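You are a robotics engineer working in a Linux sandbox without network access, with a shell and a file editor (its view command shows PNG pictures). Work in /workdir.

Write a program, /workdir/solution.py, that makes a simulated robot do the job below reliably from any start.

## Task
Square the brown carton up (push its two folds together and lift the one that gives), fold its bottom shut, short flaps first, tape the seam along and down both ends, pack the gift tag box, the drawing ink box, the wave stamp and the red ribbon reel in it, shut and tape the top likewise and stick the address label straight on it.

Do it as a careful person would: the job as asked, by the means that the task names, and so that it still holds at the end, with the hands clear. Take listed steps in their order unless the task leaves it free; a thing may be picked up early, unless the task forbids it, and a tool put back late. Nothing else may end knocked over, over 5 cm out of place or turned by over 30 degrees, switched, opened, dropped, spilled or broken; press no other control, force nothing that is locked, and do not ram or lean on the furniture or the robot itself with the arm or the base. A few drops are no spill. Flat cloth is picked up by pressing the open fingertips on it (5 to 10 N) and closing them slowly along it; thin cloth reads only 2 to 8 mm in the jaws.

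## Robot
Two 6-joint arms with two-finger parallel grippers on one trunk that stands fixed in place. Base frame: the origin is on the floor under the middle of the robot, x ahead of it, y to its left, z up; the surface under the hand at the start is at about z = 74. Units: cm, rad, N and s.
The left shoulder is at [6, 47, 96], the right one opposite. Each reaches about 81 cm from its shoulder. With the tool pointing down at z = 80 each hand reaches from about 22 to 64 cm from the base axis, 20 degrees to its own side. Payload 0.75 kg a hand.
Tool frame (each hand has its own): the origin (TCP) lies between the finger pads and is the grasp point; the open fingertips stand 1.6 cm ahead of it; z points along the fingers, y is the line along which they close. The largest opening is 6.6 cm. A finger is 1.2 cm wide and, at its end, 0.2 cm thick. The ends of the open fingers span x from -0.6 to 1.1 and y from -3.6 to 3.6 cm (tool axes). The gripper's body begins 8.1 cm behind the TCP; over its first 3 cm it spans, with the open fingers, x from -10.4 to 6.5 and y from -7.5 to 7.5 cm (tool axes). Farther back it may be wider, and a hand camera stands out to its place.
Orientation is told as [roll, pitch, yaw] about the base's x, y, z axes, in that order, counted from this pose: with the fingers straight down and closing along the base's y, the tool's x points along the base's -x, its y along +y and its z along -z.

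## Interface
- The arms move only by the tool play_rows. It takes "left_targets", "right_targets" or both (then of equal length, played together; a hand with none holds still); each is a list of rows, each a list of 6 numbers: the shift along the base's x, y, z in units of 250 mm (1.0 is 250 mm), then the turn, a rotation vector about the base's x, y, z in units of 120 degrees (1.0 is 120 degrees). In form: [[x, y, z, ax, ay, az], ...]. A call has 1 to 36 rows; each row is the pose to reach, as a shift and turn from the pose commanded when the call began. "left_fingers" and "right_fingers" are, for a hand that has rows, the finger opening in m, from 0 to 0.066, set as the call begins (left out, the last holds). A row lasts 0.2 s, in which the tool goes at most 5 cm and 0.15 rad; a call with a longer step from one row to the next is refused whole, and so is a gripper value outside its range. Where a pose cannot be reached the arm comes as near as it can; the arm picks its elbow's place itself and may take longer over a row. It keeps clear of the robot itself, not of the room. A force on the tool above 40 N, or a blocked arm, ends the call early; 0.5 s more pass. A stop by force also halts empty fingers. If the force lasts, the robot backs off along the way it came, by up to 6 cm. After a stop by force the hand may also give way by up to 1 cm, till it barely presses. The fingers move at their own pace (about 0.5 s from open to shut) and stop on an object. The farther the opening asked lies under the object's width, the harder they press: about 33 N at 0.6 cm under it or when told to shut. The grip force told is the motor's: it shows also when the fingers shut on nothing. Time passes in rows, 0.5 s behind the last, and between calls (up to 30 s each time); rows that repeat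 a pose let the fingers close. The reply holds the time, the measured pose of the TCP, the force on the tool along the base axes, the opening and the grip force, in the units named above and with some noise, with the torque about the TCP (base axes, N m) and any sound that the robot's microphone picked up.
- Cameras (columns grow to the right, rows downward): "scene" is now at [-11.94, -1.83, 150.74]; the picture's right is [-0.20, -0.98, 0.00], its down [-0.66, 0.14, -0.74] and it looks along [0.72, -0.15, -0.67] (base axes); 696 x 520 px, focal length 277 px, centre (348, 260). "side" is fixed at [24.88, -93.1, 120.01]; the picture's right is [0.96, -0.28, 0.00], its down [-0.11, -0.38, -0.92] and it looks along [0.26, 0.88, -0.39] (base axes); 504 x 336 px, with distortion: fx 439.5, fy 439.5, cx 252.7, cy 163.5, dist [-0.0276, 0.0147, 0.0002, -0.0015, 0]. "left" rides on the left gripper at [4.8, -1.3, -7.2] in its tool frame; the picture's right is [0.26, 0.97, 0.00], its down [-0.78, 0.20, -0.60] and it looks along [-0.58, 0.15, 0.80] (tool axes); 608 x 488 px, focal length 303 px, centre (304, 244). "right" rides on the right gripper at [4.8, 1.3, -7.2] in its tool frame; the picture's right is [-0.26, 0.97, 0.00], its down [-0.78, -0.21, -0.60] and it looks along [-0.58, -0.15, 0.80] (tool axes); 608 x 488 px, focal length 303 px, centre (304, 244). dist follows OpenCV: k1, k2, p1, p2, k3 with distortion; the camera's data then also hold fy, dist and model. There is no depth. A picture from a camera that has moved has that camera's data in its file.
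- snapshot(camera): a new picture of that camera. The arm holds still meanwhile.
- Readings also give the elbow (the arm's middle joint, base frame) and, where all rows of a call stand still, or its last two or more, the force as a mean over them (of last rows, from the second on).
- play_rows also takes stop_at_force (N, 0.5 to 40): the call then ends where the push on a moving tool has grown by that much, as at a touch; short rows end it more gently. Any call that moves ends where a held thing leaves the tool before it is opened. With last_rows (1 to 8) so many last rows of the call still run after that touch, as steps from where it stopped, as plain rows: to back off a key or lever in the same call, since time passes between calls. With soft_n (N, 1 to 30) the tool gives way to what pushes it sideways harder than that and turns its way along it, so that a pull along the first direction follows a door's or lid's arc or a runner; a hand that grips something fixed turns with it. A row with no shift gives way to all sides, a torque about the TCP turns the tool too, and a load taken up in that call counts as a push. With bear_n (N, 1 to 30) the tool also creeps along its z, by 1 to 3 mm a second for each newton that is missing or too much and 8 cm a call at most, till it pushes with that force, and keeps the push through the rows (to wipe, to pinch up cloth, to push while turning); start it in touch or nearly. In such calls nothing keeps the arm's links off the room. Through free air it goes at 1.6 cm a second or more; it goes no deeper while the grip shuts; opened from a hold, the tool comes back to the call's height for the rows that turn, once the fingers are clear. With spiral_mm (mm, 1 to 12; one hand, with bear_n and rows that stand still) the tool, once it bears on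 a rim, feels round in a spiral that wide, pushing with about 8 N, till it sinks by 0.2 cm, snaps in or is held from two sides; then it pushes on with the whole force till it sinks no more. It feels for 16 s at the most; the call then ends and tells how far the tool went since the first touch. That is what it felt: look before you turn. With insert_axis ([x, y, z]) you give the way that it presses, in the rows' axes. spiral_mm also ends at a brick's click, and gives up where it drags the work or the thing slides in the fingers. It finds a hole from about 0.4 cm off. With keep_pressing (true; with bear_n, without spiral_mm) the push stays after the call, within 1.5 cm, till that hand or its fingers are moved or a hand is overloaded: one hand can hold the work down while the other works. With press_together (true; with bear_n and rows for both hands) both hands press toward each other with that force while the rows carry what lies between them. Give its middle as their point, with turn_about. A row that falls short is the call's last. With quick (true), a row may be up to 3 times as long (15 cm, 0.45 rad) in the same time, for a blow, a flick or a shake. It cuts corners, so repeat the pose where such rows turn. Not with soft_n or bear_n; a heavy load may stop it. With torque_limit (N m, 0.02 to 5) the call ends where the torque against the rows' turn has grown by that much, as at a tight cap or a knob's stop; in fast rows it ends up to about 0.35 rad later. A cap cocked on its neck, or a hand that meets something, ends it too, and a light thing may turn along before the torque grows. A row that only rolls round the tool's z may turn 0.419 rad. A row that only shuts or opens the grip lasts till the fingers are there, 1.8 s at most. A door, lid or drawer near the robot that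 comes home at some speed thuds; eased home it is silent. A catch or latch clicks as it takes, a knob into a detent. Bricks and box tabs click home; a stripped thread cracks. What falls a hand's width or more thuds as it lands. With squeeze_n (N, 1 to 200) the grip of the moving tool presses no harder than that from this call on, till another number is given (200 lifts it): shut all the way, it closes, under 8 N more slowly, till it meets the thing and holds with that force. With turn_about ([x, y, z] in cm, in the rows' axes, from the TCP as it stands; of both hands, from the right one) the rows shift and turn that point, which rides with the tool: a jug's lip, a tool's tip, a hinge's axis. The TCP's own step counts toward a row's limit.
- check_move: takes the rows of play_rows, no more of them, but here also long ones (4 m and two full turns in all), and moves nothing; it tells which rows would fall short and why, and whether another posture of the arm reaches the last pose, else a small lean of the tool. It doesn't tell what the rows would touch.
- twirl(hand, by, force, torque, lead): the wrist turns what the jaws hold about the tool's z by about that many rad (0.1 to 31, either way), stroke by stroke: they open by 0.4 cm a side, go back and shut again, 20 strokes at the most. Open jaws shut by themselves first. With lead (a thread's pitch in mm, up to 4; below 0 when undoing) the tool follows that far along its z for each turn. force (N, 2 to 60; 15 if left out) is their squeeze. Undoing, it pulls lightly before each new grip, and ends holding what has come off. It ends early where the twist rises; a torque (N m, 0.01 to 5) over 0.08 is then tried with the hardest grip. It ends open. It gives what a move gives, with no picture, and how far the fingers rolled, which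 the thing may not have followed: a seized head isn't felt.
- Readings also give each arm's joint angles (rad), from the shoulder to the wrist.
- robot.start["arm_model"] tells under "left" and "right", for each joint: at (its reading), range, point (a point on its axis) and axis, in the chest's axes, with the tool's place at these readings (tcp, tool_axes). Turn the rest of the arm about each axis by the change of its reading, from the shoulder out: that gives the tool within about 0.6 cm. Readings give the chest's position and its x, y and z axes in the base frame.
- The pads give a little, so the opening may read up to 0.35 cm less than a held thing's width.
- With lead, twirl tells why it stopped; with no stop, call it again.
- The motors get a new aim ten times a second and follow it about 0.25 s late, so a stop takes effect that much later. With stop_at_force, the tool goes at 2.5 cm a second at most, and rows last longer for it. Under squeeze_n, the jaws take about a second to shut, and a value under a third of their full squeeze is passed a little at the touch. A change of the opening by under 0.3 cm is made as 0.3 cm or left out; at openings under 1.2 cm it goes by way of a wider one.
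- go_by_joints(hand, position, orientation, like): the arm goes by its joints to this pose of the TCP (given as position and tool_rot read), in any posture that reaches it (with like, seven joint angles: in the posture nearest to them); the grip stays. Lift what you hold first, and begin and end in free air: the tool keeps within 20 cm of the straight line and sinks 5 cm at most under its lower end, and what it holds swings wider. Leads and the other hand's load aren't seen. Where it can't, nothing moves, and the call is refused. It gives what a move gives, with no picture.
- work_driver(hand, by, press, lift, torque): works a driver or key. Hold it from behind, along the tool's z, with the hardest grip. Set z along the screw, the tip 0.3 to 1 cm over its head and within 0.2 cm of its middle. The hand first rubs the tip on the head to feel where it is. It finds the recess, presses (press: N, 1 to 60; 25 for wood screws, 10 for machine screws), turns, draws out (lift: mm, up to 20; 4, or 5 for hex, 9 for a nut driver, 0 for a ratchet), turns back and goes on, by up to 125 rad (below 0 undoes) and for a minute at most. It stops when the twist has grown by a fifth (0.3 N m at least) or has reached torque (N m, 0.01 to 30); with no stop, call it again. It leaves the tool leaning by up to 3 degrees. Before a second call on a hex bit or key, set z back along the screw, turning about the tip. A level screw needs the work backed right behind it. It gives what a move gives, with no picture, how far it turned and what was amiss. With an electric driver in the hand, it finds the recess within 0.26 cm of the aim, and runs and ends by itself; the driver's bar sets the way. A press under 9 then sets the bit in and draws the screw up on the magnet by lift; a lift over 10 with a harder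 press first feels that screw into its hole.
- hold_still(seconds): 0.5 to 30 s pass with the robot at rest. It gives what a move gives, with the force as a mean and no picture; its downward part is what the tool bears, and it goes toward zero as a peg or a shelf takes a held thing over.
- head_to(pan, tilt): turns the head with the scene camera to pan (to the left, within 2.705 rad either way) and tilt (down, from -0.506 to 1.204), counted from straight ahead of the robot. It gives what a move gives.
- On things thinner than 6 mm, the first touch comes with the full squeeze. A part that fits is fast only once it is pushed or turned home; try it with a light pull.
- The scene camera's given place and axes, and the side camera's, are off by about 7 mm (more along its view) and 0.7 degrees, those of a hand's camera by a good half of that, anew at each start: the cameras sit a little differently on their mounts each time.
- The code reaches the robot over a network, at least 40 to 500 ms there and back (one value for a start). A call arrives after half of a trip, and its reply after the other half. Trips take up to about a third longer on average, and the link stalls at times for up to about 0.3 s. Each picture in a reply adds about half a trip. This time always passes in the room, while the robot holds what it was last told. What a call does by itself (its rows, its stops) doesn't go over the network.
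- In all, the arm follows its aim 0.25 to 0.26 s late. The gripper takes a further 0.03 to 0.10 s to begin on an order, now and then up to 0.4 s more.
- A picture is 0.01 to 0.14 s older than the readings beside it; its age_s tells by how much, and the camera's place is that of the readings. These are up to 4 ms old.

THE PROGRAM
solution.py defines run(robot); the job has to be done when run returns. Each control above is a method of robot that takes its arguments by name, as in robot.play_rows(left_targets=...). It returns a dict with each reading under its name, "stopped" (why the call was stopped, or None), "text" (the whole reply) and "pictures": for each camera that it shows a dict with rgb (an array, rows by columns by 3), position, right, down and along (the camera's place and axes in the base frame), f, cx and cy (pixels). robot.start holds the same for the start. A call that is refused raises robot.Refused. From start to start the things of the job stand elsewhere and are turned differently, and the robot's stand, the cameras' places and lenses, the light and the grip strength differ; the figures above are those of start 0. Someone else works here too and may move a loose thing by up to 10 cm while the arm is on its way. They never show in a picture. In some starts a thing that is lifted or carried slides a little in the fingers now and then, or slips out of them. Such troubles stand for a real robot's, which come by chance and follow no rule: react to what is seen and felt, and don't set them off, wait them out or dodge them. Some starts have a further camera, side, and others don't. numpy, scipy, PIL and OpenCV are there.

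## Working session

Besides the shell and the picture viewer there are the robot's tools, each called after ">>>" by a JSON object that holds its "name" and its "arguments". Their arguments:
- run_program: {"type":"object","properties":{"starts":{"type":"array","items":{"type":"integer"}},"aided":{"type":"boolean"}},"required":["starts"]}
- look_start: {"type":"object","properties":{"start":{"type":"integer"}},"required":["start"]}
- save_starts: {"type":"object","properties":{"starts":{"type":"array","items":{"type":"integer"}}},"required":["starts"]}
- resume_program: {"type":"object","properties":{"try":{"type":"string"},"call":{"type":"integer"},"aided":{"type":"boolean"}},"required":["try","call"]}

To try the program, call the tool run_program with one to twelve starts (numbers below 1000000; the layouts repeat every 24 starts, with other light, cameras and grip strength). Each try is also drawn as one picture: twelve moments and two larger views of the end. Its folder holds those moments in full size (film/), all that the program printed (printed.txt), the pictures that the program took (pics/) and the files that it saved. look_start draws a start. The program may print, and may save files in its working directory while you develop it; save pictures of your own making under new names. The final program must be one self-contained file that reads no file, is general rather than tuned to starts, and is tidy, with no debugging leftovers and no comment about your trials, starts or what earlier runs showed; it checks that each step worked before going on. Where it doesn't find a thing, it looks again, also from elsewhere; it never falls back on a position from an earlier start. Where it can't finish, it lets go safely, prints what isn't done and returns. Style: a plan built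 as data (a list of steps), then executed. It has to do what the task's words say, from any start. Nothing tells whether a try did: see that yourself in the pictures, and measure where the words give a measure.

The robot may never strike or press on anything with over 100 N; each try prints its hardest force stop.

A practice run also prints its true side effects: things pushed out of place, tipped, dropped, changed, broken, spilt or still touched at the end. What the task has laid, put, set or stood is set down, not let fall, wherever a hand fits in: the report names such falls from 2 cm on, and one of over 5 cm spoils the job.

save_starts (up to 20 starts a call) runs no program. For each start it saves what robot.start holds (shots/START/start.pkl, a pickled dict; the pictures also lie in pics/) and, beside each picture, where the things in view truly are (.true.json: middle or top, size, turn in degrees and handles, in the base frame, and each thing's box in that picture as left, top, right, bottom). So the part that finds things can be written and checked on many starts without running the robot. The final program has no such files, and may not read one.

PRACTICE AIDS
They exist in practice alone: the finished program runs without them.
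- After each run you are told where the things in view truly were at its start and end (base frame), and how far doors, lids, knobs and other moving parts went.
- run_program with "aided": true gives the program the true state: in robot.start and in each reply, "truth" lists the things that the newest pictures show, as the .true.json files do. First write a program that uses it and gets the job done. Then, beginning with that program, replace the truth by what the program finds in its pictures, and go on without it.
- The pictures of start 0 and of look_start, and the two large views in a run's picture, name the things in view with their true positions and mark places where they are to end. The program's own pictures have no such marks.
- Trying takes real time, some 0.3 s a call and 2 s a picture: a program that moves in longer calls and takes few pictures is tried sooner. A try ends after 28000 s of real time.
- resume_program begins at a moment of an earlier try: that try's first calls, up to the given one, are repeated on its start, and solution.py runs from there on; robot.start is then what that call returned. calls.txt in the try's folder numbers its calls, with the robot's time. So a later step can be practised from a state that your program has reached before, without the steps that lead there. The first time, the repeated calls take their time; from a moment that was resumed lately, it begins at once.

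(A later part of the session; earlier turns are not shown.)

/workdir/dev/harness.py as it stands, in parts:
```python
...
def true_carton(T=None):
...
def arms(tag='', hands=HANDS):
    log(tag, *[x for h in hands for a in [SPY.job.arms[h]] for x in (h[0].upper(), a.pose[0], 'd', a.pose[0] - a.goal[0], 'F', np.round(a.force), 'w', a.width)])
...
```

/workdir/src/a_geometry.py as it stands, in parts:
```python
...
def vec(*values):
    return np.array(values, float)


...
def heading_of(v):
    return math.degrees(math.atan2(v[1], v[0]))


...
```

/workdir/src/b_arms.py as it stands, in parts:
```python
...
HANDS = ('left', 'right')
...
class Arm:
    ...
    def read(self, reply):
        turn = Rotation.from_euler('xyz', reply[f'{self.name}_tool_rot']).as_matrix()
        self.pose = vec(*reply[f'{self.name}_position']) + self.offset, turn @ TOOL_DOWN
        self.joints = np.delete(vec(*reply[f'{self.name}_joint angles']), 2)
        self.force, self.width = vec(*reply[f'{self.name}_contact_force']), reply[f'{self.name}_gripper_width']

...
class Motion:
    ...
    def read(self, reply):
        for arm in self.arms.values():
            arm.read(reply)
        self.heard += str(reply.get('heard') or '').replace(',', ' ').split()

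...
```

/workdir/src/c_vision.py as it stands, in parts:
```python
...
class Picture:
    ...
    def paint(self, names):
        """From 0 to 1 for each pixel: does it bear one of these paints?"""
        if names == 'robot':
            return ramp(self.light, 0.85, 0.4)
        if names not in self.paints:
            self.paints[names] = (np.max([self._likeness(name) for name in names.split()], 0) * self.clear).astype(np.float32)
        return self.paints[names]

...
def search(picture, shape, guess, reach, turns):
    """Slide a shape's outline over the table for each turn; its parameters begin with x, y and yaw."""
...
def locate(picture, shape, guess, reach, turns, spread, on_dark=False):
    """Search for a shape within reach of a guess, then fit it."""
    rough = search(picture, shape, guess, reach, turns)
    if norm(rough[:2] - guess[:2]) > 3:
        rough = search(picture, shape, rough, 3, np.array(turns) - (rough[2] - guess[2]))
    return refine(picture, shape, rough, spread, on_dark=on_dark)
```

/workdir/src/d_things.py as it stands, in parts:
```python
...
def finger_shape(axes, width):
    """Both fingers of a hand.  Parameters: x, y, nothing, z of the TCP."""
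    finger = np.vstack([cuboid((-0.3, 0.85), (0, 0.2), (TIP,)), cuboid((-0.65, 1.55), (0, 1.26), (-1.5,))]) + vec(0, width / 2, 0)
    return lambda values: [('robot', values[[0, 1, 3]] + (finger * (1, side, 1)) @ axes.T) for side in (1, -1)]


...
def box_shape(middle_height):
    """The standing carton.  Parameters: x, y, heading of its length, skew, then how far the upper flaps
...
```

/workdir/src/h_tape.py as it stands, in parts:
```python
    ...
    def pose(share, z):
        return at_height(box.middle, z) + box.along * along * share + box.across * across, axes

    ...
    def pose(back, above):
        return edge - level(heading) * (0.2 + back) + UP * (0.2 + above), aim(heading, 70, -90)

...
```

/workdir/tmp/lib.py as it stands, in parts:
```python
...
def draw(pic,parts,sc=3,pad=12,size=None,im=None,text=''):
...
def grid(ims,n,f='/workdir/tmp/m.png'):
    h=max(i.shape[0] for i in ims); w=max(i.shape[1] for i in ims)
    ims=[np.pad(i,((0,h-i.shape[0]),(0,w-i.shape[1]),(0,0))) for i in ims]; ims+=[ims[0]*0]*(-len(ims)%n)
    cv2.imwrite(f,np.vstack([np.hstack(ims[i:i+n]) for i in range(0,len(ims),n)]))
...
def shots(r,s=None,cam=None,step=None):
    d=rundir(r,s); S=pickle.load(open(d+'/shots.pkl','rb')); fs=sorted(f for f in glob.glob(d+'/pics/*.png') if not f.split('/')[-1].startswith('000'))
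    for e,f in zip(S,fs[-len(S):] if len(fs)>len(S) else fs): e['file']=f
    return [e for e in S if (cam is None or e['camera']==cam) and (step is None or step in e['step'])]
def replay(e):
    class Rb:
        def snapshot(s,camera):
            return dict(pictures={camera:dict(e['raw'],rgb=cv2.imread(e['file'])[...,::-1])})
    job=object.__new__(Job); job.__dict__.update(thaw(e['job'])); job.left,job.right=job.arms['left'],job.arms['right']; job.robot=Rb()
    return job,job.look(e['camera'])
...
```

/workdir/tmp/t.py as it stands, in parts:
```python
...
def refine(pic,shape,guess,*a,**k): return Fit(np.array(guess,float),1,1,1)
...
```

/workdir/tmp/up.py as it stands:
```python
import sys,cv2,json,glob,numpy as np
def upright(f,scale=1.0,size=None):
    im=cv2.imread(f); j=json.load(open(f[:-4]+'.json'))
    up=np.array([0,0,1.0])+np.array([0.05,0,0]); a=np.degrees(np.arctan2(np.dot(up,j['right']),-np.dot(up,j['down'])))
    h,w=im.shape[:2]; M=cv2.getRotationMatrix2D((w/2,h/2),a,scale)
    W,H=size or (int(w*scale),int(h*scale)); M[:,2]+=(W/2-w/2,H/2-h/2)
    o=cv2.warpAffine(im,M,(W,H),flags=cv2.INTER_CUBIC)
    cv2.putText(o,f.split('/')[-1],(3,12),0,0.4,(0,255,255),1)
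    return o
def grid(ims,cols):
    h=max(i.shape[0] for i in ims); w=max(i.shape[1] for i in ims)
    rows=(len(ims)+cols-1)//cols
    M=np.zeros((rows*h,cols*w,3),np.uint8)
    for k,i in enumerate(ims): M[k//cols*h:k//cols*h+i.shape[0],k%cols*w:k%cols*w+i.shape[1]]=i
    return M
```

```bash
cd /workdir; cat src/h_tape.py src/z_plan.py dev/harness.py; cat tmp/lib.py
```

```text
# ---------------------------------------------------------------- taping

ROLLER = vec(23.5, -3.2, 0)
# The roller's way, counted from the middle of the carton's top: (along, up, lean of the gun, push along, push up).
TAPE_ON = [(11.55, -5, 0, -10, 0), (11.55, -2.5, 5, -10, 0), (11.55, 0.3, 10, -10, 0), (11.2, 1.2, 15, -6, 0),
           (10.35, 1.2, 20, -3, -6), (8, 1.2, 22, -2, -7), (5.35, 1.2, 25, -2, -7)]
TAPE_ALONG = [(2, 1.2, 30, -2, -7), (-1.65, 1.2, 35, -2, -7), (-7.35, 1.2, 45, -2, -7), (-10.35, 1.2, 48, -2, -7),
              (-11.55, 0.85, 50, -1, -4), (-11.75, -0.3, 52, 0, -1), (-11.55, -0.5, 55, 9, 0), (-11.55, -2.5, 58, 9, 0),
              (-11.55, -6, 58, 9, 0)]
TAPE_OFF = [(-11.55, -6, 42, 9, 0), (-11.55, -6, 30, 9, 0), (-16.35, -5, 30, 0, 0)]


def gun_at(job, along, up, lean, across=0.0):
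    """The tool pose that puts the gun's roller there."""
    box = job.box
    x, y = box.along * sind(lean) - UP * cosd(lean), box.along * cosd(lean) + UP * sind(lean)
    axes = np.column_stack([x, y, np.cross(x, y)])
    roller = box.top + box.along * along + box.across * across + UP * up
    return roller + axes @ (job.gun_hold[0] - ROLLER), axes @ job.gun_hold[1]


def on_gun(job, points, hold=None):
    """Where points of the held gun are."""
    tcp, axes = hold or job.gun_hold
    return job.right.pose[0] + (points - tcp) @ axes @ job.right.pose[1].T


def sight_gun(job, trust):
    """See how the gun sits in the hand."""
    def hold(values):
        return job.gun_hold[0] + values[:3], exp_rot(np.radians(values[3:])) @ job.gun_hold[1]

    def shape(values):
        return [(names, on_gun(job, part, hold(values))) for names, part in GUN_PARTS]

    fit = refine(job.look(), shape, np.zeros(6), vec(0.4, 0.4, 0.4, 2, 5, 2) / trust, slack=2)
    if fit.good:
        job.gun_hold = hold(fit.values)
    tg(fit)
    return fit.good


def roll_tape(job, stages, watch):
    """Lead the roller along its way and keep it in the middle."""
    box, arm = job.box, job.right
    for along, up, lean, push_along, push_up in stages:
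        job.move({'right': gun_at(job, along, up, lean)}, speed=3.5, spin=0.3,
                 push={'right': box.along * push_along + UP * (push_up + GUN_WEIGHT)})
        if watch:
            sight_gun(job, 3)
            arm.trim = arm.trim - box.across * 0.7 * np.clip((on_gun(job, ROLLER) - box.top) @ box.across, -1, 1)
        else:
            job.look(); tg()


def hold_flaps(job):
    """Press both long flaps down with the open left hand."""
    box = job.box
    pose = tip_at(box.top - box.along * 4, aim(box.heading - 28, 45))
    job.travel({'left': [shifted(pose, UP * 7), pose]}, job.floor, {'left': WIDEST})
    job.align('left')
    job.move({'left': shifted(pose, UP * 1.5)}, speed=5)
    if job.press({'left': pose}, 9)['left'] > 1.3:
        raise Trouble('the flaps do not lie flat')
    box.folds[:] = 90
    find_box(job, park=())


def hold_beside_seam(job):
    box = job.box
    pose = tip_at(box.top + box.across * 5.6, aim(box.heading - 65, 55))
    job.shift('left', UP * 3, speed=8, push={'left': NONE})
    job.move({'left': shifted(pose, UP * 3)}, fingers={'left': 0})
    job.settle('left')
    job.press({'left': pose}, 10)


def tape_seam(job):
    find_box(job)
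    take_gun(job)
    way = [gun_at(job, 13.5, 0, 10, -16), gun_at(job, 13.5, 2, 12)] + [gun_at(job, *stage[:3]) for stage in TAPE_ON + TAPE_ALONG + TAPE_OFF]
    job.travel({'right': way}, LOW_FLOOR, push={'right': UP * GUN_WEIGHT})
    hold_flaps(job)
    for trust in (1, 2):
        job.move({'right': gun_at(job, 13.5, 2, 12)}, speed=10)
        job.settle('right')
        if not sight_gun(job, trust):
            raise Trouble('the tape gun is not to be seen in the hand')
    job.move({'right': gun_at(job, 13.5, -5, 0)}, speed=8)
    job.settle('right')
    roll_tape(job, TAPE_ON, True)
    hold_beside_seam(job)
    roll_tape(job, TAPE_ALONG, True)
    job.heard = []
    roll_tape(job, TAPE_OFF, False)
    job.shift('right', UP * 12, speed=10)
    if 'snap' not in job.heard:
        raise Trouble('the tape is not cut')
    job.shift('left', UP * 3, speed=8, push={'left': NONE})
    job.park('left')


# ---------------------------------------------------------------- turning the carton over

def by_sides(middle, heading, turn, clear=0.0):
    """Both hands at the long walls of a carton that is turned so far from standing on its flaps."""
    leftward = level(heading + 90)
    askew = np.interp(heading, (-29, -8), (1, 0))
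    touch, half = middle - about(leftward, -turn) @ UP * 2, WIDTH / 2 + BOARD + clear
    return {'right': tip_at(touch - leftward * half, aim(heading + 90, 90, 180 - turn) @ rot_y(math.radians(-12 * cosd(turn)))),
            'left': tip_at(touch + leftward * half, aim(heading - 90 + 25 * askew, 78 - 14 * askew))}


def squeeze(heading, force=4.0):
    return {'right': level(heading + 90) * force, 'left': -level(heading + 90) * force}


def take_sides(job, turn, onward):
    box = job.box
    job.travel(each_hand([by_sides(box.middle + UP * 5, box.heading, turn, 5), by_sides(box.middle, box.heading, turn)] + onward),
               job.floor, {'left': 0, 'right': WIDEST})
    job.move(by_sides(box.middle, box.heading, turn, 3), speed=8)
    job.align(*HANDS)
    job.move(by_sides(box.middle, box.heading, turn, 0.3), speed=4)
    job.move(by_sides(box.middle, box.heading, turn), hold=4, push=squeeze(box.heading))
    arms('squeezed')


def leave_sides(job, turn):
    box = job.box
    job.move(by_sides(box.middle, box.heading, turn, 1), hold=2, push=dict.fromkeys(HANDS, NONE))
    job.move(by_sides(box.middle + UP * 3, box.heading, turn, 5), speed=8)


def slide_box(job, y, heading):
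    """Slide the taped carton between both hands."""
    for _ in range(4):
        box = find_box(job)
        shift, turn = at_height(work_spot(job, y) - box.middle, 0), heading - box.heading
        if norm(shift) < 2.5 and abs(turn) < 7:
            return
        over = 180 * (box.middle[2] < ON_FLAPS - 1)
        stages = [(box.middle + shift * share, box.heading + turn * share) for share in (1 / 3, 2 / 3, 1)]
        take_sides(job, over, [by_sides(*stage, over) for stage in stages])
        for stage in stages:
            job.move(by_sides(*stage, over), speed=6, push=squeeze(stage[1]))
        box.middle, box.heading = stages[-1]
        leave_sides(job, over)
    raise Trouble('the carton does not come into place')


def turn_over(job):
    """Lift the carton between both hands and turn it onto its taped bottom."""
    box = job.box
    high, low = at_height(box.middle, ON_FLAPS + 5), at_height(box.middle, ON_BOTTOM)
    carry = [by_sides(high, box.heading, turn) for turn in range(0, 181, 15)] + [by_sides(low + UP * 2.7, box.heading, 180)]
    take_sides(job, 0, carry)
    job.move(each_hand(carry[:7]), speed=7); tc('half', True)
    job.move(each_hand(carry[7:]), speed=7); tc('over', True)
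    job.move(by_sides(low - UP * 0.2, box.heading, 180), speed=4, hold=1)
    job.box, job.floor = Box(low, box.heading, -box.skew), ON_BOTTOM + 15
    leave_sides(job, 180)
    find_box(job)


# ---------------------------------------------------------------- packing

def spread_flaps(job):
    """Bend the long flaps outward, out of the hand's way."""
    for _ in range(3):
        box = find_box(job)
        if max(box.folds[:2]) < -15:
            return
        outward = {'left': box.across, 'right': -box.across}

        def hands(out, up):
            return {hand: tip_at(box.middle + outward[hand] * ((WIDTH + BOARD) / 2 + out) + UP * (LONG_HINGE + up),
                                 aim(heading_of(-outward[hand]) + 25 * (hand == 'left'), 40)) for hand in HANDS}

        way = [hands(*stage) for stage in ((-2.7, 5.2), (0, 5.2), (2.5, 4.5), (4, 3.3), (4.6, 2.3))]
        job.travel(each_hand([hands(-2.7, 10.5)] + way), job.floor, {'left': 0, 'right': 5})
        job.align(*HANDS)
        job.move(way[0], speed=6)
        job.move(each_hand(way[1:]), speed=4, hold=4, push={hand: outward[hand] * 3 - UP * 2 for hand in HANDS})
        arms('spread'); tc('', True)
        job.move(hands(1, 11), push=dict.fromkeys(HANDS, NONE))
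    raise Trouble('the long flaps do not stay spread')


def pack(job, goods, along, across, slant, beyond):
    """Set a thing down in the carton.  slant: how far the hand leans toward the end where the thing goes."""
    box, arm = find_box(job), job.right
    while not pick(job, 'right', goods, (22,), beyond):
        rake(job, goods)
    axes = about(box.across, -slant) @ aim(heading_of(box.across * across), 22)
    foot = TABLE + 2 * BOARD - (arm.load @ axes[2]).min()

    def pose(share, z):
        return at_height(box.middle, z) + box.along * along * share + box.across * across, axes

    job.travel({'right': [pose(0.7, box.top[2] + 11), pose(1, foot)]}, job.floor)
    job.align('right')
    job.move({'right': pose(0.7, foot + 5)}, speed=8)
    job.settle('right')
    job.move({'right': pose(1, foot + 3.5)}, speed=5)
    check_hold(job, 'right')
    job.lower('right', pose(1, foot - 0.5))
    arms('in', ['right']); job.look('right'); log('   before', ti(goods.name))
    arm.load, job.held['right'] = None, None
    del job.places[goods]
    job.grip('right', min(WIDEST, arm.width + 1.2), 3)
    job.move({'right': [pose(1, arm.goal[0][2] + 2), pose(0.7, arm.goal[0][2] + 5), pose(0.7, box.top[2] + 10)]}, speed=8)
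    job.look('right'); log('   after', ti(goods.name))


# ---------------------------------------------------------------- the label

def sheet_shape(values):
    """The label in the air.  Parameters: the middle of its near edge, then its heading, slope and bank."""
    axes = Rotation.from_euler('ZYX', values[3:], degrees=True).as_matrix()
    return [('white', values[:3] + cuboid((0, 11.4), (-3.8, 3.8), (0,)) @ axes.T)]


def label_over(box, above, ahead):
    return tip_at(box.top + box.across * 2.5 + box.along * (ahead - 4.3) + UP * above, aim(box.heading, 70, -90))


def take_label(job):
    """Pinch the label's free edge and draw it off the feeder."""
    arm = job.left
    edge, heading = at_height(job.label, LABEL_HEIGHT) - level(job.label[2]) * 5.7, job.label[2]

    def pose(back, above):
        return edge - level(heading) * (0.2 + back) + UP * (0.2 + above), aim(heading, 70, -90)

    job.travel({'left': [pose(6, 2), pose(0, 0), pose(11, 14), label_over(job.box, 10, 1.5)]}, job.floor, {'left': 3})
    for back, above, slack in ((6, 2, 2.5), (3, 0.8, 1)):
        job.move({'left': pose(back, above)}, speed=6)
        job.settle('left')
        fit = refine(job.look('left'), sheet_shape, vec(*edge, heading, 0, 0), (2, 2, 1, 6, 4, 4), slack=slack, on_dark=True)
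        log('label', fit.values - vec(*edge, heading, 0, 0), fit.edges, fit.fill, fit.shown, ti('address label'))
        if not fit.good:
            raise Trouble('the label is not to be seen from the hand')
        edge, heading = fit.values[:3], fit.values[3]
    job.move({'left': pose(0, 0)}, speed=4)
    job.settle('left', within=0.15)
    job.grip('left', 0, 5, squeeze_n=200)
    log('width', arm.width)
    if arm.width > 0.25:
        job.grip('left', 3)
        job.move({'left': pose(6, 2)}, speed=6)
        raise Trouble('more than the label is in the fingers')
    job.move({'left': [pose(3, 0), pose(7, 1), pose(11, 6), pose(11, 14)]}, speed=6)
    job.look(); log('up', ti('address label'))


def stick_label(job):
    box = job.box

    def dab(along, across):
        return tip_at(box.top + box.across * (2.5 + across) + box.along * along, aim(box.heading + 70, 18))

    job.move({'left': label_over(box, 10, 1.5)}, speed=10)
    job.settle('left')
    job.look(); job.look('left'); log('over', ti('address label'))
    job.move({'left': [label_over(box, *stage) for stage in ((6, 1.5), (4.5, 1), (3, 0.5), (1.5, 0.1), (0.6, 0))]}, speed=4, hold=1)
    job.travel({'right': [shifted(dab(2, 0), UP * 3), dab(2, 0)]}, job.floor + 3, {'right': 0})
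    job.press({'right': dab(2, 0)}, 6)
    job.grip('left', 1.2)
    job.move({'left': [label_over(box, *stage) for stage in ((1, -2), (1.5, -6), (9, -8))]}, speed=4)
    for spot in ((-2, 0), (-4.8, 2), (-4.8, -2), (4.5, -2), (4.5, 2)):
        job.shift('right', UP * 1.5, speed=6, push={'right': NONE})
        job.move({'right': shifted(dab(*spot), UP * 1.5)}, speed=8)
        job.move({'right': dab(*spot)}, speed=4, hold=2, push={'right': -UP * 6})
    job.shift('right', UP * 3, speed=6, push={'right': NONE})
    job.park()
    job.look(); log('end', ti('address label')); tc()


# ---------------------------------------------------------------- the plan

PLAN = [
    ('sight the cameras', sight_cameras),
    ('find the things', survey),
    ('move the tape gun aside', park_gun),
    ('move the near goods aside', move_aside, ('right',)),
    ('lay the flat carton out', lay_out_carton),
    ('move the other goods aside', move_aside, HANDS),
    ('square the carton up', square_carton),
    ('stand it on its top flaps', stand_up),
    ('turn its ends to the hands', bring_box, -14.5, -70, 1),
    ('fold the short bottom flaps', fold_short_flaps),
    ('turn its sides to the hands', bring_box, -9, -29, 1),
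    ('fold the long bottom flaps', fold_long_flaps),
    ('tape the bottom', tape_seam),
    ('lay the tape gun aside', park_gun),
    ('slide the carton between the hands', slide_box, -15, -3),
    ('turn it over', turn_over),
    ('spread its long flaps', spread_flaps),
    ('pack the gift tag box', pack, GIFT, 4.7, 2.8, 25, 2),
    ('pack the drawing ink box', pack, INK, 0, -3.2, 0, 0),
    ('pack the wave stamp', pack, STAMP, -4, 2.8, -22, 0),
    ('pack the red ribbon reel', pack, REEL, 0, 2.8, 0, 0),
    ('turn its ends to the hands again', bring_box, -14.5, 110, 3),
    ('fold the short top flaps', fold_short_flaps),
    ('turn its sides to the hands again', bring_box, -9, -29, 1),
    ('fold the long top flaps', fold_long_flaps),
    ('tape the top', tape_seam),
    ('put the tape gun back', return_gun),
    ('slide the carton away from the label feeder', slide_box, -17, -29),
    ('take the address label', take_label),
    ('stick the address label on', stick_label),
]


def recover(job):
    for arm in job.arms.values():
        if arm.load is None:
            job.grip(arm.name, min(WIDEST, arm.width + 1.5))
    job.lift(HANDS, job.floor)


def execute(job, plan):
    for number, (what, act, *arguments) in enumerate(plan):
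        for _ in range(2):
            try:
                act(job, *arguments)
                break
            except (Trouble, job.robot.Refused):
                recover(job)
        else:
            print('Not done:', what)
            return


def run(robot):
    execute(Job(robot), PLAN)


# ================= DEV HARNESS =================
import glob, pickle, os, traceback
np.set_printoptions(precision=1, suppress=True, linewidth=170)
STOP = None; FROM = None; EXTRA = None; QUIET = True
def freeze(o):
    if isinstance(o, Goods): return ('#goods', o.name)
    if isinstance(o, dict): return ('#dict', [(freeze(k), freeze(v)) for k, v in o.items()])
    if isinstance(o, (list, tuple, set)): return ('#' + type(o).__name__, [freeze(v) for v in o])
    if type(o).__name__ in globals() and hasattr(o, '__dict__'): return ('#obj', type(o).__name__, freeze(o.__dict__))
    return o
def thaw(o):
    if not isinstance(o, tuple): return o
    if o[0] == '#goods': return next(g for g in globals().values() if isinstance(g, Goods) and g.name == o[1])
    if o[0] == '#dict': return {thaw(k): thaw(v) for k, v in o[1]}
    if o[0] == '#obj':
        x = object.__new__(globals()[o[1]]); x.__dict__.update(thaw(o[2])); return x
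    return {'#list': list, '#tuple': tuple, '#set': set}[o[0]](thaw(v) for v in o[1])
class Spy:
    def __init__(s, robot):
        s.r = robot; s.start = robot.start; s.Refused = robot.Refused; s.n = 0; s.t = robot.start['t']; s.pics = 0
        s.truth = {t['name']: t for t in robot.start.get('truth', [])}; s.fresh = {}; s.shots = []; s.job = None; s.step = ''; s.pending = None
    def __getattr__(s, name):
        def call(**k):
            if s.pending:
                n, st, hs = s.pending; s.pending = None
                open('trace.txt', 'a').write(re.sub(r' +', ' ', f'{n} {s.t:.0f} ' + '>'.join(st[-3:]) + ''.join(f' {h[0].upper()} {a.goal[0]} d{a.pose[0] - a.goal[0]} F{np.round(a.force)} w{a.width}' for h in hs for a in [s.job.arms[h]])).replace('[ ', '[').replace('. ', ' ').replace('.]', ']') + '\n')
            r = getattr(s.r, name)(**k); s.n += 1; s.t = r.get('t', s.t)
            if name == 'play_rows':
                s.pending = (s.n, [f.name for f in traceback.extract_stack()[:-1] if f.name not in ('go', 'run', 'execute', '<module>', '_run_code', '_run_module_as_main', 'play', '_play_till_stop', 'call')], [h for h in HANDS if h + '_targets' in k])
            if r.get('stopped'): log('STOP', r['stopped'][:80])
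            if r.get('heard') and 'rip' not in r['heard'] or 'snap' in str(r.get('heard')): log('heard', r['heard'])
            if name == 'snapshot':
                s.pics += 1; s.fresh = {t['name']: t for t in r.get('truth', [])}; s.truth.update(s.fresh)
                raw = {a: b for a, b in r['pictures'][k['camera']].items() if a != 'rgb'}
                s.shots.append(dict(n=s.n, t=s.t, step=s.step, camera=k['camera'], raw=raw, truth=s.fresh, job=state(s.job)))
                pickle.dump(s.shots, open('shots.pkl', 'wb'))
            return r
        return call
def state(job): return freeze({k: v for k, v in job.__dict__.items() if k != 'robot'})
def log(*a):
    t = ' '.join([f'{SPY.t:.0f}'] + [str(np.round(x, 1) if isinstance(x, (float, np.ndarray)) else x) for x in a])
    t = re.sub(r' +', ' ', t).replace('[ ', '[').replace(' ]', ']')
    open('log.txt', 'a').write(t + '\n')
    if not QUIET or 'TROUBLE' in t: print(t)
def true_carton(T=None):
    T = {k[13:]: v for k, v in (SPY.fresh if T is None else T).items() if k.startswith('brown carton')}
    a = [T[k]['now'] for k in ('left wall', 'right wall') if k in T] + [180 - T[k]['now'] for k in ('back wall',) if k in T]
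    th = math.radians(a[0]) if a else math.pi / 2
    e = vec(math.cos(th), -math.sin(th), 0); n = vec(math.sin(th), math.cos(th), 0)
    mid = {'front': -7 * e + vec(0, .175, 0), 'back': 7 * e - vec(0, .175, 0), 'left': vec(-10, 0, 0) - .175 * n, 'right': vec(10, 0, 0) + .175 * n}
    P = []
    for k, t in T.items():
        w = k.split()
        if k == '': P.append((mid['front'], t['centre']))
        elif k.endswith('wall'): P.append((mid[w[0]], t['centre']))
        elif k.endswith('flap'): P.append((mid[w[0]] + UP * (5.07 if w[0] in ('front', 'back') else 4.68) * (1 if w[1] == 'top' else -1), t['pivot']))
    if len(P) < 3: return None
    A = np.array([p[0] for p in P]); B = np.array([p[1] for p in P], float)
    K = Rotation.align_vectors(B - B.mean(0), A - A.mean(0))[0].as_matrix(); c = B.mean(0) - K @ A.mean(0)
    return c, K, math.degrees(th), {''.join(x[0] for x in k.split()[:2]): round(t['now']) for k, t in sorted(T.items()) if k.endswith('flap')}
def tc(tag='', snap=False):
    if snap: SPY.snapshot(camera='scene')
    r = true_carton()
    if r: log(tag, 'TRUE c', r[0], 'ex', round(heading_of(r[1][:, 0]), 1), 'ez', str(np.round(r[1][:, 2], 2).tolist()), 'th', round(r[2]), ' '.join(f'{k}{v}' for k, v in r[3].items() if abs(v) > 4))
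def ti(name):
    t = SPY.fresh.get(name)
    return (vec(*t['centre']), t['yaw'], t.get('tilt')) if t else None
def true_gun(T, near):
    t = T.get('blue tape gun')
    if not t: return None
    H = vec(*t['handles'][0]); d = vec(*t['centre']) - H
    def res(x):
        G = exp_rot(x)
        return [*(G @ vec(9.37, 1.8, 0) - d) * 5, math.degrees(math.acos(np.clip(G[2, 2], -1, 1))) - t['tilt'], wrap(heading_of(G[:, 0]) - t['yaw']) * math.hypot(G[0, 0], G[1, 0]) * .5]
    return H, exp_rot(least_squares(res, log_rot(near)).x)
def tg(fit=None):
    job = SPY.job; box = job.box; G = job.right.pose[1] @ job.gun_hold[1].T; t = true_gun(SPY.fresh, G); c = true_carton(); B = np.array([box.along, box.across, UP])
    o = ['gun est', B @ (on_gun(job, ROLLER) - box.top), 'bank', round(math.degrees(G[2, 2]))]
    if t and c:
        ex = c[1][:, 0] * np.sign(c[1][:, 0] @ box.along); B = np.array([ex, np.cross(UP, ex), UP])
        o += ['TRUE', B @ (t[0] + t[1] @ ROLLER - c[0] - UP * 5.25), 'bank', round(math.degrees(t[1][2, 2])), 'yaw', round(math.degrees(t[1][:, 2] @ ex)), 'lean', round(math.degrees(math.atan2(t[1][:, 0] @ ex, -t[1][2, 0])))]
    log(*o, 'F', np.round(B @ job.right.force), *(['fit', fit.values, fit.edges, fit.fill] if fit else []))
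def arms(tag='', hands=HANDS):
    log(tag, *[x for h in hands for a in [SPY.job.arms[h]] for x in (h[0].upper(), a.pose[0], 'd', a.pose[0] - a.goal[0], 'F', np.round(a.force), 'w', a.width)])
def run(robot):
    global SPY
    SPY = Spy(robot); job = SPY.job = Job(SPY); first = 0; saved = []
    if robot.start['t'] > 0:
        for f in sorted(glob.glob('/workdir/runs/*/steps.pkl'), reverse=True):
            hit = [e for e in pickle.load(open(f, 'rb')) if -6 < e['t'] - SPY.t < 0.06 and all(norm(e['p'][h] - thaw(e['job'])['arms'][h].offset - job.arms[h].pose[0]) < 0.2 for h in HANDS)]
            if hit:
                e = hit[-1]
                if FROM: e = ([x for x in hit if x['next'] == FROM] or hit)[0]
                job.__dict__.update(thaw(e['job'])); job.left, job.right = job.arms['left'], job.arms['right']; SPY.n = e['n']
                name = FROM or e['next']; first = [p[0] for p in PLAN].index(name) if name else len(PLAN); print('resumed', f[14:17], name); break
        else: print('NO STATE'); return
    def wrapped(i, what, act):
        def go(job, *a):
            SPY.step = what
            try: act(job, *a)
            except (Trouble, robot.Refused) as e:
                log('TROUBLE in', what, ':', str(e)[:150], [f.name + ':' + str(f.lineno) for f in traceback.extract_tb(e.__traceback__)[1:4]]); raise
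            saved.append(dict(t=SPY.t, n=SPY.n, p={h: job.arms[h].pose[0] for h in HANDS}, job=state(job), next=PLAN[i + 1][0] if i + 1 < len(PLAN) else None))
            pickle.dump(saved, open('steps.pkl', 'wb')); log(f'#{SPY.n} {what}')
        return go
    last = [p[0] for p in PLAN].index(STOP) + 1 if STOP else len(PLAN)
    execute(job, [(p[0], wrapped(i, p[0], p[1]), *p[2:]) for i, p in enumerate(PLAN)][first:last])
    if EXTRA: EXTRA(job)
    print('pictures', SPY.pics, 'last step:', SPY.step, SPY.n)
import glob,json,pickle,time,sys
for f in sorted(glob.glob('/workdir/src/*.py')): exec(compile(open(f).read(),f,'exec'))
np.set_printoptions(precision=2,suppress=True,linewidth=170)
def load(png):
    j=json.load(open(png[:-4]+'.json')); j['rgb']=cv2.imread(png)[...,::-1]; return j
def truth(s):
    T={}
    for f in glob.glob(f'/workdir/shots/{s}/pics/*.true.json'):
        t=json.load(open(f))
        for e in (t if isinstance(t,list) else t.get('things',t)): T[e['name']]=e
    return T
def draw(pic,parts,sc=3,pad=12,size=None,im=None,text=''):
    px=np.vstack([pic.project(p) for _,p in parts]); lo=np.floor(px.min(0)-pad).astype(int); hi=np.ceil(px.max(0)+pad).astype(int)
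    if size:
        m=(lo+hi)//2; r=int((hi-lo).max()/2); lo=m-r; hi=m+r; sc=size/(2*r)
    src=(pic.rgb if im is None else np.dstack([im*255]*3))[...,::-1]
    M=np.float32([[sc,0,(-lo[0])*sc],[0,sc,(-lo[1])*sc]]); o=cv2.warpAffine(np.ascontiguousarray(src),M,(size,size) if size else tuple(((hi-lo)*sc).astype(int)),flags=cv2.INTER_CUBIC)
    o=(255*(o.clip(0,255)/255)**.75).astype(np.uint8)
    for n,rows in outline_samples(pic,parts).items():
        P=px[rows[:,0].astype(int)]*(1-rows[:,2:3])+px[rows[:,1].astype(int)]*rows[:,2:3]
        for p in P: cv2.circle(o,tuple(((p-lo)*sc).round().astype(int).tolist()),0 if size and size<200 else 1,(255,0,255),-1)
    cv2.putText(o,text,(2,11),0,.38,(0,255,255),1)
    return o
def grid(ims,n,f='/workdir/tmp/m.png'):
    h=max(i.shape[0] for i in ims); w=max(i.shape[1] for i in ims)
    ims=[np.pad(i,((0,h-i.shape[0]),(0,w-i.shape[1]),(0,0))) for i in ims]; ims+=[ims[0]*0]*(-len(ims)%n)
    cv2.imwrite(f,np.vstack([np.hstack(ims[i:i+n]) for i in range(0,len(ims),n)]))
exec(open('/workdir/dev/harness.py').read())
def rundir(r,s=None):
    L=sorted(glob.glob('/workdir/runs/%s_start%s'%('*' if r=='l' else '%03d'%int(r),'*' if s is None else s)))
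    return L[-1]
def shots(r,s=None,cam=None,step=None):
    d=rundir(r,s); S=pickle.load(open(d+'/shots.pkl','rb')); fs=sorted(f for f in glob.glob(d+'/pics/*.png') if not f.split('/')[-1].startswith('000'))
    for e,f in zip(S,fs[-len(S):] if len(fs)>len(S) else fs): e['file']=f
    return [e for e in S if (cam is None or e['camera']==cam) and (step is None or step in e['step'])]
def replay(e):
    class Rb:
        def snapshot(s,camera):
            return dict(pictures={camera:dict(e['raw'],rgb=cv2.imread(e['file'])[...,::-1])})
    job=object.__new__(Job); job.__dict__.update(thaw(e['job'])); job.left,job.right=job.arms['left'],job.arms['right']; job.robot=Rb()
    return job,job.look(e['camera'])
def log(*a): print(*[np.round(x,1) if isinstance(x,(float,np.ndarray)) else x for x in a])
np.set_printoptions(precision=2)
```

```bash
cd /workdir; ls runs | tail -12; cat runs/069_start16/log.txt | cut -c1-220 | tail -60; cat tmp/v.py tmp/sub.py
```

```text
064_start6
065_start1
065_start10
065_start16
066_start1
066_start10
066_start16
067_start1
067_start10
067_start16
068_start16
069_start16
515 felt left 1.8 -0.96 right 0.9 -0.22
535 lifted [39.3 -5.8 19.8 22.5 74.] 0.9
535 TRUE c [43.2 -11.7 77.1] ex -70.3 ez [0.94, 0.34, 0.0] th 23 
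539 17 L [35.5 5.1 75.2] d [-0. 0. -0.1] F [-2. 3. 2.] w 0.0 R [46.1 -25.9 78.9] d [-0.6 0.4 -0.2] F [4. -4. -1.] w 3.1
541 31 L [35.6 5.1 75.2] d [-0. -0. -0.1] F [-1. 2. 0.] w 0.0 R [45.9 -24.6 82.] d [-0.3 0.4 -0.1] F [6. -2. -1.] w 3.1
542 45 L [35.6 5.1 75.2] d [-0. -0. -0.1] F [-1. 3. 1.] w 0.0 R [45.2 -23.1 84.3] d [-0.3 -0. -0.4] F [8. -2. -3.] w 3.1
544 59 L [35.5 5.1 75.1] d [-0.1 0. -0.2] F [-0. 3. 4.] w 0.0 R [44.6 -21.8 86.2] d [-0.2 -0.7 -0.6] F [4. -4. -1.] w 3.2
546 72 L [35.5 5.1 75.1] d [-0.1 0.1 -0.2] F [-1. 4. 2.] w 0.0 R [44.2 -20.1 87.3] d [0.3 -1.3 -0.8] F [2. -6. 1.] w 3.4
547 86 L [35.5 5.2 75.1] d [-0.1 0.1 -0.2] F [-1. 2. 1.] w 0.0 R [43.5 -17.4 88.] d [0.5 -1.2 -0.8] F [2. -5. 1.] w 3.7
547 TRUE c [41.8 -7.2 81.2] ex -69.3 ez [0.94, 0.35, 0.0] th 76 
551 STOP stopped in row 6 (right hand): the held thing left the tool; the commanded pose 
552 heard thud
552 left off L [31.2 18.1 87.8] d [0.3 -0.1 0.5] F [3. -2. -2.] w 0.0 R [42.9 -16.5 87.7] d [-0.1 -0.3 -1.1] F [-2. -1. 0.] w 2.9
552 TRUE c [39.7 -2.7 77.7] ex -76.3 ez [0.97, 0.24, 0.0] th 28 
559 over R [39.9 -6.4 83.8] d [0.7 -0.7 -0.2] F [-4. -4. 1.] w 2.9
559 TRUE c [39.7 -2.7 77.7] ex -76.3 ez [0.97, 0.24, 0.0] th 28 
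572 tube [37.4 3.7 13.8 22.5 74.] 0.9 1.0 0.9
572 TRUE c [39.7 -2.7 77.7] ex -76.3 ez [0.97, 0.24, 0.0] th 28 
585 felt left 1.4 -0.08
590 17 L [35. 14.1 76.3] d [0.3 -0.8 1.] F [-2. 2. 2.] w 0.0 R [42. -17. 79.2] d [-0.6 0.6 0.2] F [-3. -4. 2.] w 2.9
592 31 L [35.1 14. 76.4] d [0.4 -0.8 1.2] F [-4. 7. 11.] w 0.0 R [41.9 -16. 81.9] d [-0.4 0.3 -0.2] F [1. -4. -4.] w 2.9
593 45 L [35.2 14.1 76.6] d [0.5 -0.8 1.3] F [-6. 11. 15.] w 0.0 R [42. -14.7 84.2] d [0.2 -0.5 -0.5] F [2. -5. -3.] w 3.0
595 59 L [35.4 14.1 76.8] d [0.7 -0.7 1.5] F [-7. 11. 16.] w 0.0 R [42.1 -13.5 85.9] d [0.9 -1.3 -0.9] F [2. -7. -2.] w 3.1
596 72 L [35.5 14.2 76.8] d [0.8 -0.6 1.6] F [-8. 13. 18.] w 0.1 R [42.3 -12.1 87.] d [1.6 -2.3 -1.2] F [4. -11. -1.] w 3.3
598 86 L [35.7 14.7 76.3] d [1. -0.1 1.] F [-1. 7. 4.] w 0.0 R [40.3 -7.6 88.3] d [0.3 -0.5 -0.5] F [-1. -7. 5.] w 3.5
598 TRUE c [39.1 2.7 81.4] ex -76.0 ez [0.97, 0.24, 0.0] th 86 
602 left off L [31.5 28. 87.8] d [0.1 -0.5 0.6] F [3. -1. -2.] w 0.0 R [40.3 -7.4 88.3] d [0.3 -0.3 -0.5] F [-2. -5. 15.] w 3.3
602 TRUE c [39. 2.9 81.4] ex -75.9 ez [0.97, 0.24, 0.0] th 87 
605 STOP stopped in row 3 (right hand): the held thing left the tool; the commanded pose 
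611 over R [37.7 4.1 85.3] d [0.3 0.3 1.4] F [-4. -4. 3.] w 3.0
611 TRUE c [37.2 10.7 79.5] ex -75.5 ez [0.97, 0.25, -0.0] th 132 
623 tube [35.9 8.1 14.1 85. 74.] 0.7 1.0 1.0
623 TRUE c [37.9 7.1 81.3] ex -74.6 ez [0.96, 0.27, -0.0] th 81 
632 felt right -0.5 1.63
641 over R [36.1 9. 84.6] d [0.4 0.1 2.1] F [-6. -12. 15.] w 2.9
641 TRUE c [36.5 13.8 79.3] ex -76.3 ez [0.97, 0.24, 0.0] th 135 
652 tube [35.7 8. 13.7 88.3 74.] 0.8 1.0 1.0
652 TRUE c [37.4 7.6 81.4] ex -76.1 ez [0.97, 0.24, -0.0] th 89 
652 #493 square the carton up
663 align left [0.1 0.7 0.]
663 align right [0.9 -0.4 0.]
668 squeezed L [33.2 19.8 83.4] d [0.4 0.2 -0.1] F [-3. 8. 4.] w 0.0 R [39.2 -4.3 83.7] d [0.6 -0.2 0.5] F [-3. -9. 3.] w 6.6
668 TRUE c [37.7 8.1 81.4] ex -76.4 ez [0.97, 0.24, -0.0] th 86 
693 box [41.8 -12.9 -82.5 -3. -4.8 0.5 -0. -1.] 0.8 0.9 1.0
693 TRUE c [43.5 -12.7 86.1] ex -85.9 ez [0.0, 0.0, -1.0] th 96 
693 #515 stand it on its top flaps
693 box [41.8 -12.8 -85.1 -5. -5. 0.9 -0.6 -0.8] 0.9 0.9 1.0
693 TRUE c [43.5 -12.7 86.1] ex -85.9 ez [0.0, 0.0, -1.0] th 96 
698 align right None
701 pinch 0.3
709 box [42. -15.6 -54.3 -5.3 -6. 1.9 -0.2 -0.6] 0.5 0.9 1.0
709 TRUE c [43.1 -14.8 86.1] ex -68.7 ez [-0.0, 0.0, -1.0] th 90 
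715 align right None
718 pinch 0.3
727 box [41.5 -14.6 -45.2 -5.3 -6.6 2.2 -0.9 -1.1] 0.5 0.9 1.0
727 TRUE c [42.6 -13.4 86.1] ex -67.0 ez [0.0, 0.0, -1.0] th 84 
727 TROUBLE in turn its ends to the hands : the carton is not to be seen ['bring_box:1495', 'find_box:1426']
730 box [41.3 -14.6 -44.9 -5.2 -6.5 2.2 -1.4 -1.1] 0.5 0.9 1.0
730 TRUE c [42.6 -13.4 86.1] ex -67.0 ez [0.0, 0.0, -1.0] th 84 
730 TROUBLE in turn its ends to the hands : the carton is not to be seen ['bring_box:1495', 'find_box:1426']
import sys,glob
exec(open('/workdir/tmp/up.py').read())
# usage: v.py run cam cols scale [crop x0,y0,x1,y1|-] [first] [last] [step]
run=sorted(glob.glob('/workdir/runs/*'))[-1] if sys.argv[1]=='l' else glob.glob('/workdir/runs/%03d_*'%int(sys.argv[1]))[0]
fs=sorted(f for c in sys.argv[2].split(',') for f in glob.glob(f'{run}/pics/*_{c}.png'))
fs=[f for f in fs if not f.split('/')[-1].startswith('000')]
if len(sys.argv)>6: fs=eval('fs['+sys.argv[6]+']') if ':' in sys.argv[6] else [fs[int(i)] for i in sys.argv[6].split(',')]
sc=float(sys.argv[4]); ims=[]
for f in fs:
    im=cv2.imread(f)
    if 'left' in f.split('/')[-1] or 'right' in f.split('/')[-1]: im=cv2.rotate(im,cv2.ROTATE_180)
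    if len(sys.argv)>5 and sys.argv[5]!='-':
        c=list(map(int,sys.argv[5].split(','))); im=im[c[1]:c[3],c[0]:c[2]]
    im=cv2.resize(im,None,fx=sc,fy=sc,interpolation=cv2.INTER_CUBIC if sc>1 else cv2.INTER_AREA)
    im=(255*(im/255.)**0.75).astype(np.uint8)
    cv2.putText(im,f.split('/')[-1][:-4],(3,12),0,0.4,(0,255,255),1); ims.append(im)
M=grid(ims,int(sys.argv[3])); cv2.imwrite('/workdir/tmp/m.png',M); print(run,len(ims),M.shape)
def sub(p,*pairs):
    p='/workdir/'+p; s=open(p).read()
    for a,b in zip(pairs[::2],pairs[1::2]):
        assert a in s,(p,a)
        s=s.replace(a,b)
    open(p,'w').write(s)
def cut(p,a,b,new):
    p='/workdir/'+p; s=open(p).read(); i=s.index(a); j=s.index(b,i+1) if b else len(s)
    open(p,'w').write(s[:i]+new+s[j:])
```

```bash
cd /workdir; cat > tmp/a.py <<'E'
exec(open('tmp/lib.py').read())
ims=[]
def fit_box(picture, box):
    shape = box_shape(box.middle[2])
    rough = search(picture, shape, vec(*box.middle[:2], box.heading, 0, *box.folds), 12, range(-18, 19, 6))
    fits = [refine(picture, shape, rough + vec(0, 0, turn, skew, 0, 0, 0, 0), (2, 2, 8, 8, 8, 8, 8, 8), slack=2)
            for turn, skew in ((0, 0), (-6, -8), (6, 8), (6, -8), (-6, 8))]
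    print(rough[:3], [(f.values[2:4].round(), round(f.edges,2)) for f in fits])
    fit = max(fits, key=lambda f: f.edges * f.fill)
    return refine(picture, shape, fit.values, (1, 1, 5, 5, 6, 6, 6, 6), slack=1)
for e in shots(69,16,'scene'):
    if e['t']<690: continue
    job,pic=replay(e)
    c=true_carton(e['truth'])
    t=time.time()
    box=job.box; box.heading=heading_of(c[1][:,0])+5; box.folds=np.zeros(4)
    fit=fit_box(pic,box)
    print(round(e['t']),fit.values,round(fit.edges,2),round(fit.fill,2),'TRUE',c[0],round(heading_of(c[1][:,0])),round(c[2]),round(time.time()-t,1))
    ims.append(draw(pic,box_shape(box.middle[2])(fit.values),size=330))
grid(ims,4)
E
python3 tmp/a.py
```

```text
[ 42.9  -13.   -86.87] [(array([-86.,  -6.]), np.float64(0.86)), (array([-86.,  -6.]), np.float64(0.84)), (array([-85.,  -5.]), np.float64(0.87)), (array([-86.,  -6.]), np.float64(0.86)), (array([-86.,  -6.]), np.float64(0.85))]
693 [ 41.85 -12.81 -85.58  -5.86  -4.63   2.31  -0.76  -0.44] 0.85 0.93 TRUE [ 43.45 -12.73  86.12] -86 96 0.2
[ 42.41 -12.86 -86.87] [(array([-86.,  -6.]), np.float64(0.85)), (array([-86.,  -6.]), np.float64(0.85)), (array([-85.,  -5.]), np.float64(0.86)), (array([-86.,  -6.]), np.float64(0.85)), (array([-86.,  -6.]), np.float64(0.86))]
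693 [ 41.85 -12.81 -85.58  -5.84  -4.56   2.34  -0.73  -0.31] 0.85 0.93 TRUE [ 43.45 -12.73  86.12] -86 96 0.2
[ 41.83 -12.81 -86.84] [(array([-86.,  -6.]), np.float64(0.91)), (array([-86.,  -6.]), np.float64(0.91)), (array([-85.,  -5.]), np.float64(0.92)), (array([-86.,  -6.]), np.float64(0.92)), (array([-86.,  -6.]), np.float64(0.92))]
698 [ 41.84 -12.8  -85.84  -5.89  -4.38   1.78  -1.17  -0.43] 0.9 0.92 TRUE [ 43.45 -12.72  86.13] -86 96 0.2
[ 42.3  -15.1  -69.68] [(array([-68.,  -0.]), np.float64(0.88)), (array([-69.,  -0.]), np.float64(0.89)), (array([-68.,   0.]), np.float64(0.89)), (array([-68.,  -0.]), np.float64(0.88)), (array([-69.,   0.]), np.float64(0.89))]
709 [ 41.31 -14.81 -68.45  -0.02  -5.96   1.55  -3.08   0.76] 0.89 0.92 TRUE [ 43.1  -14.81  86.12] -69 90 0.2
[ 41.42 -14.44 -81.64] [(array([-69.,   0.]), np.float64(0.95)), (array([-70.,  -0.]), np.float64(0.96)), (array([-69.,   0.]), np.float64(0.94)), (array([-69.,   0.]), np.float64(0.94)), (array([-88.,   3.]), np.float64(0.46))]
715 [ 41.31 -14.78 -68.87   0.1   -5.34   5.68   5.27   0.81] 0.93 0.92 TRUE [ 43.1  -14.8   86.12] -69 90 0.2
[ 41.7  -14.5  -44.02] [(array([-66.,   6.]), np.float64(0.9)), (array([-67.,   6.]), np.float64(0.9)), (array([-51.,   2.]), np.float64(0.61)), (array([-45.,  -7.]), np.float64(0.5)), (array([-66.,   6.]), np.float64(0.9))]
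727 [ 40.76 -13.4  -66.9    6.13  -6.21   1.9   -2.79   0.82] 0.9 0.92 TRUE [ 42.55 -13.4   86.12] -67 84 0.2
[ 41.7  -14.5  -44.02] [(array([-66.,   6.]), np.float64(0.9)), (array([-67.,   6.]), np.float64(0.9)), (array([-52.,   2.]), np.float64(0.61)), (array([-45.,  -6.]), np.float64(0.5)), (array([-67.,   6.]), np.float64(0.9))]
730 [ 40.76 -13.4  -66.93   6.13  -6.07   1.45  -2.77   0.69] 0.9 0.92 TRUE [ 42.55 -13.4   86.12] -67 84 0.2
```

View /workdir/tmp/m.png

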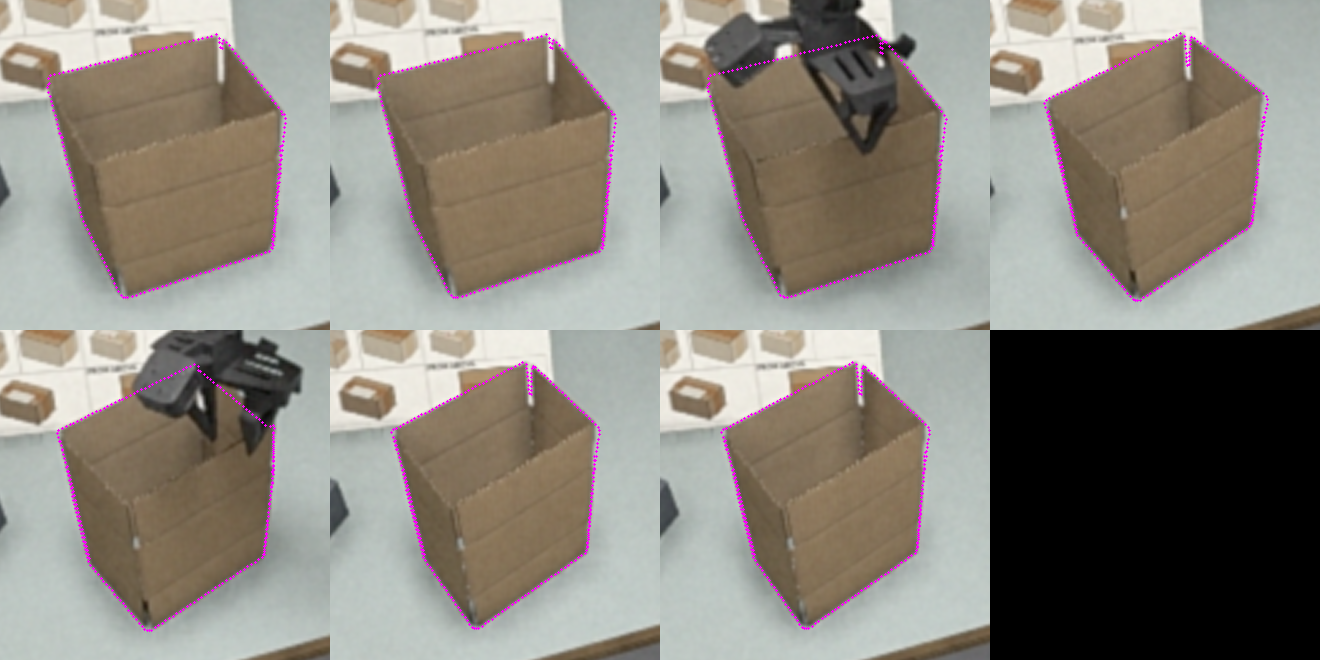

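```bash
cd /workdir; cat > tmp/a.py <<'E'
exec(open('tmp/lib.py').read())
ims=[]
for e in shots(69,16,'scene'):
    if round(e['t']) not in (698,715,663,502,503,504,505,506): continue
    job,pic=replay(e)
    for hand in HANDS:
        arm=job.arms[hand]
        if arm.pose[0][2]>101.5 and hand=='left': continue
        shape, guess = finger_shape(arm.pose[1], arm.width), np.insert(arm.pose[0], 2, 0)
        fit = locate(pic, shape, guess, 3, [0], (1, 1, 0, 0))
        print(round(e['t']),hand,fit.values-guess,fit.edges,fit.fill)
        ims.append(draw(pic,shape(fit.values),size=300,pad=25))
        ims.append(draw(pic,shape(guess),size=300,pad=25,im=pic.paint('robot')))
grid(ims,4)
E
python3 tmp/a.py
```

```text
506 left [-0.41  0.03  0.    0.  ] 0.8333333333333334 0.9435575604438782
506 right [-0.99  0.31  0.    0.  ] 0.6428571428571429 0.9061909317970276
663 left [0.09 0.7  0.   0.  ] 0.8846153846153846 0.9345534443855286
663 right [ 0.89 -0.44  0.    0.  ] 0.9230769230769231 0.8512988090515137
698 right [ 5.87 -4.56  0.    0.  ] 0.0 0.0
715 right [ 0.18 -0.33  0.    0.  ] 0.0 0.0
```

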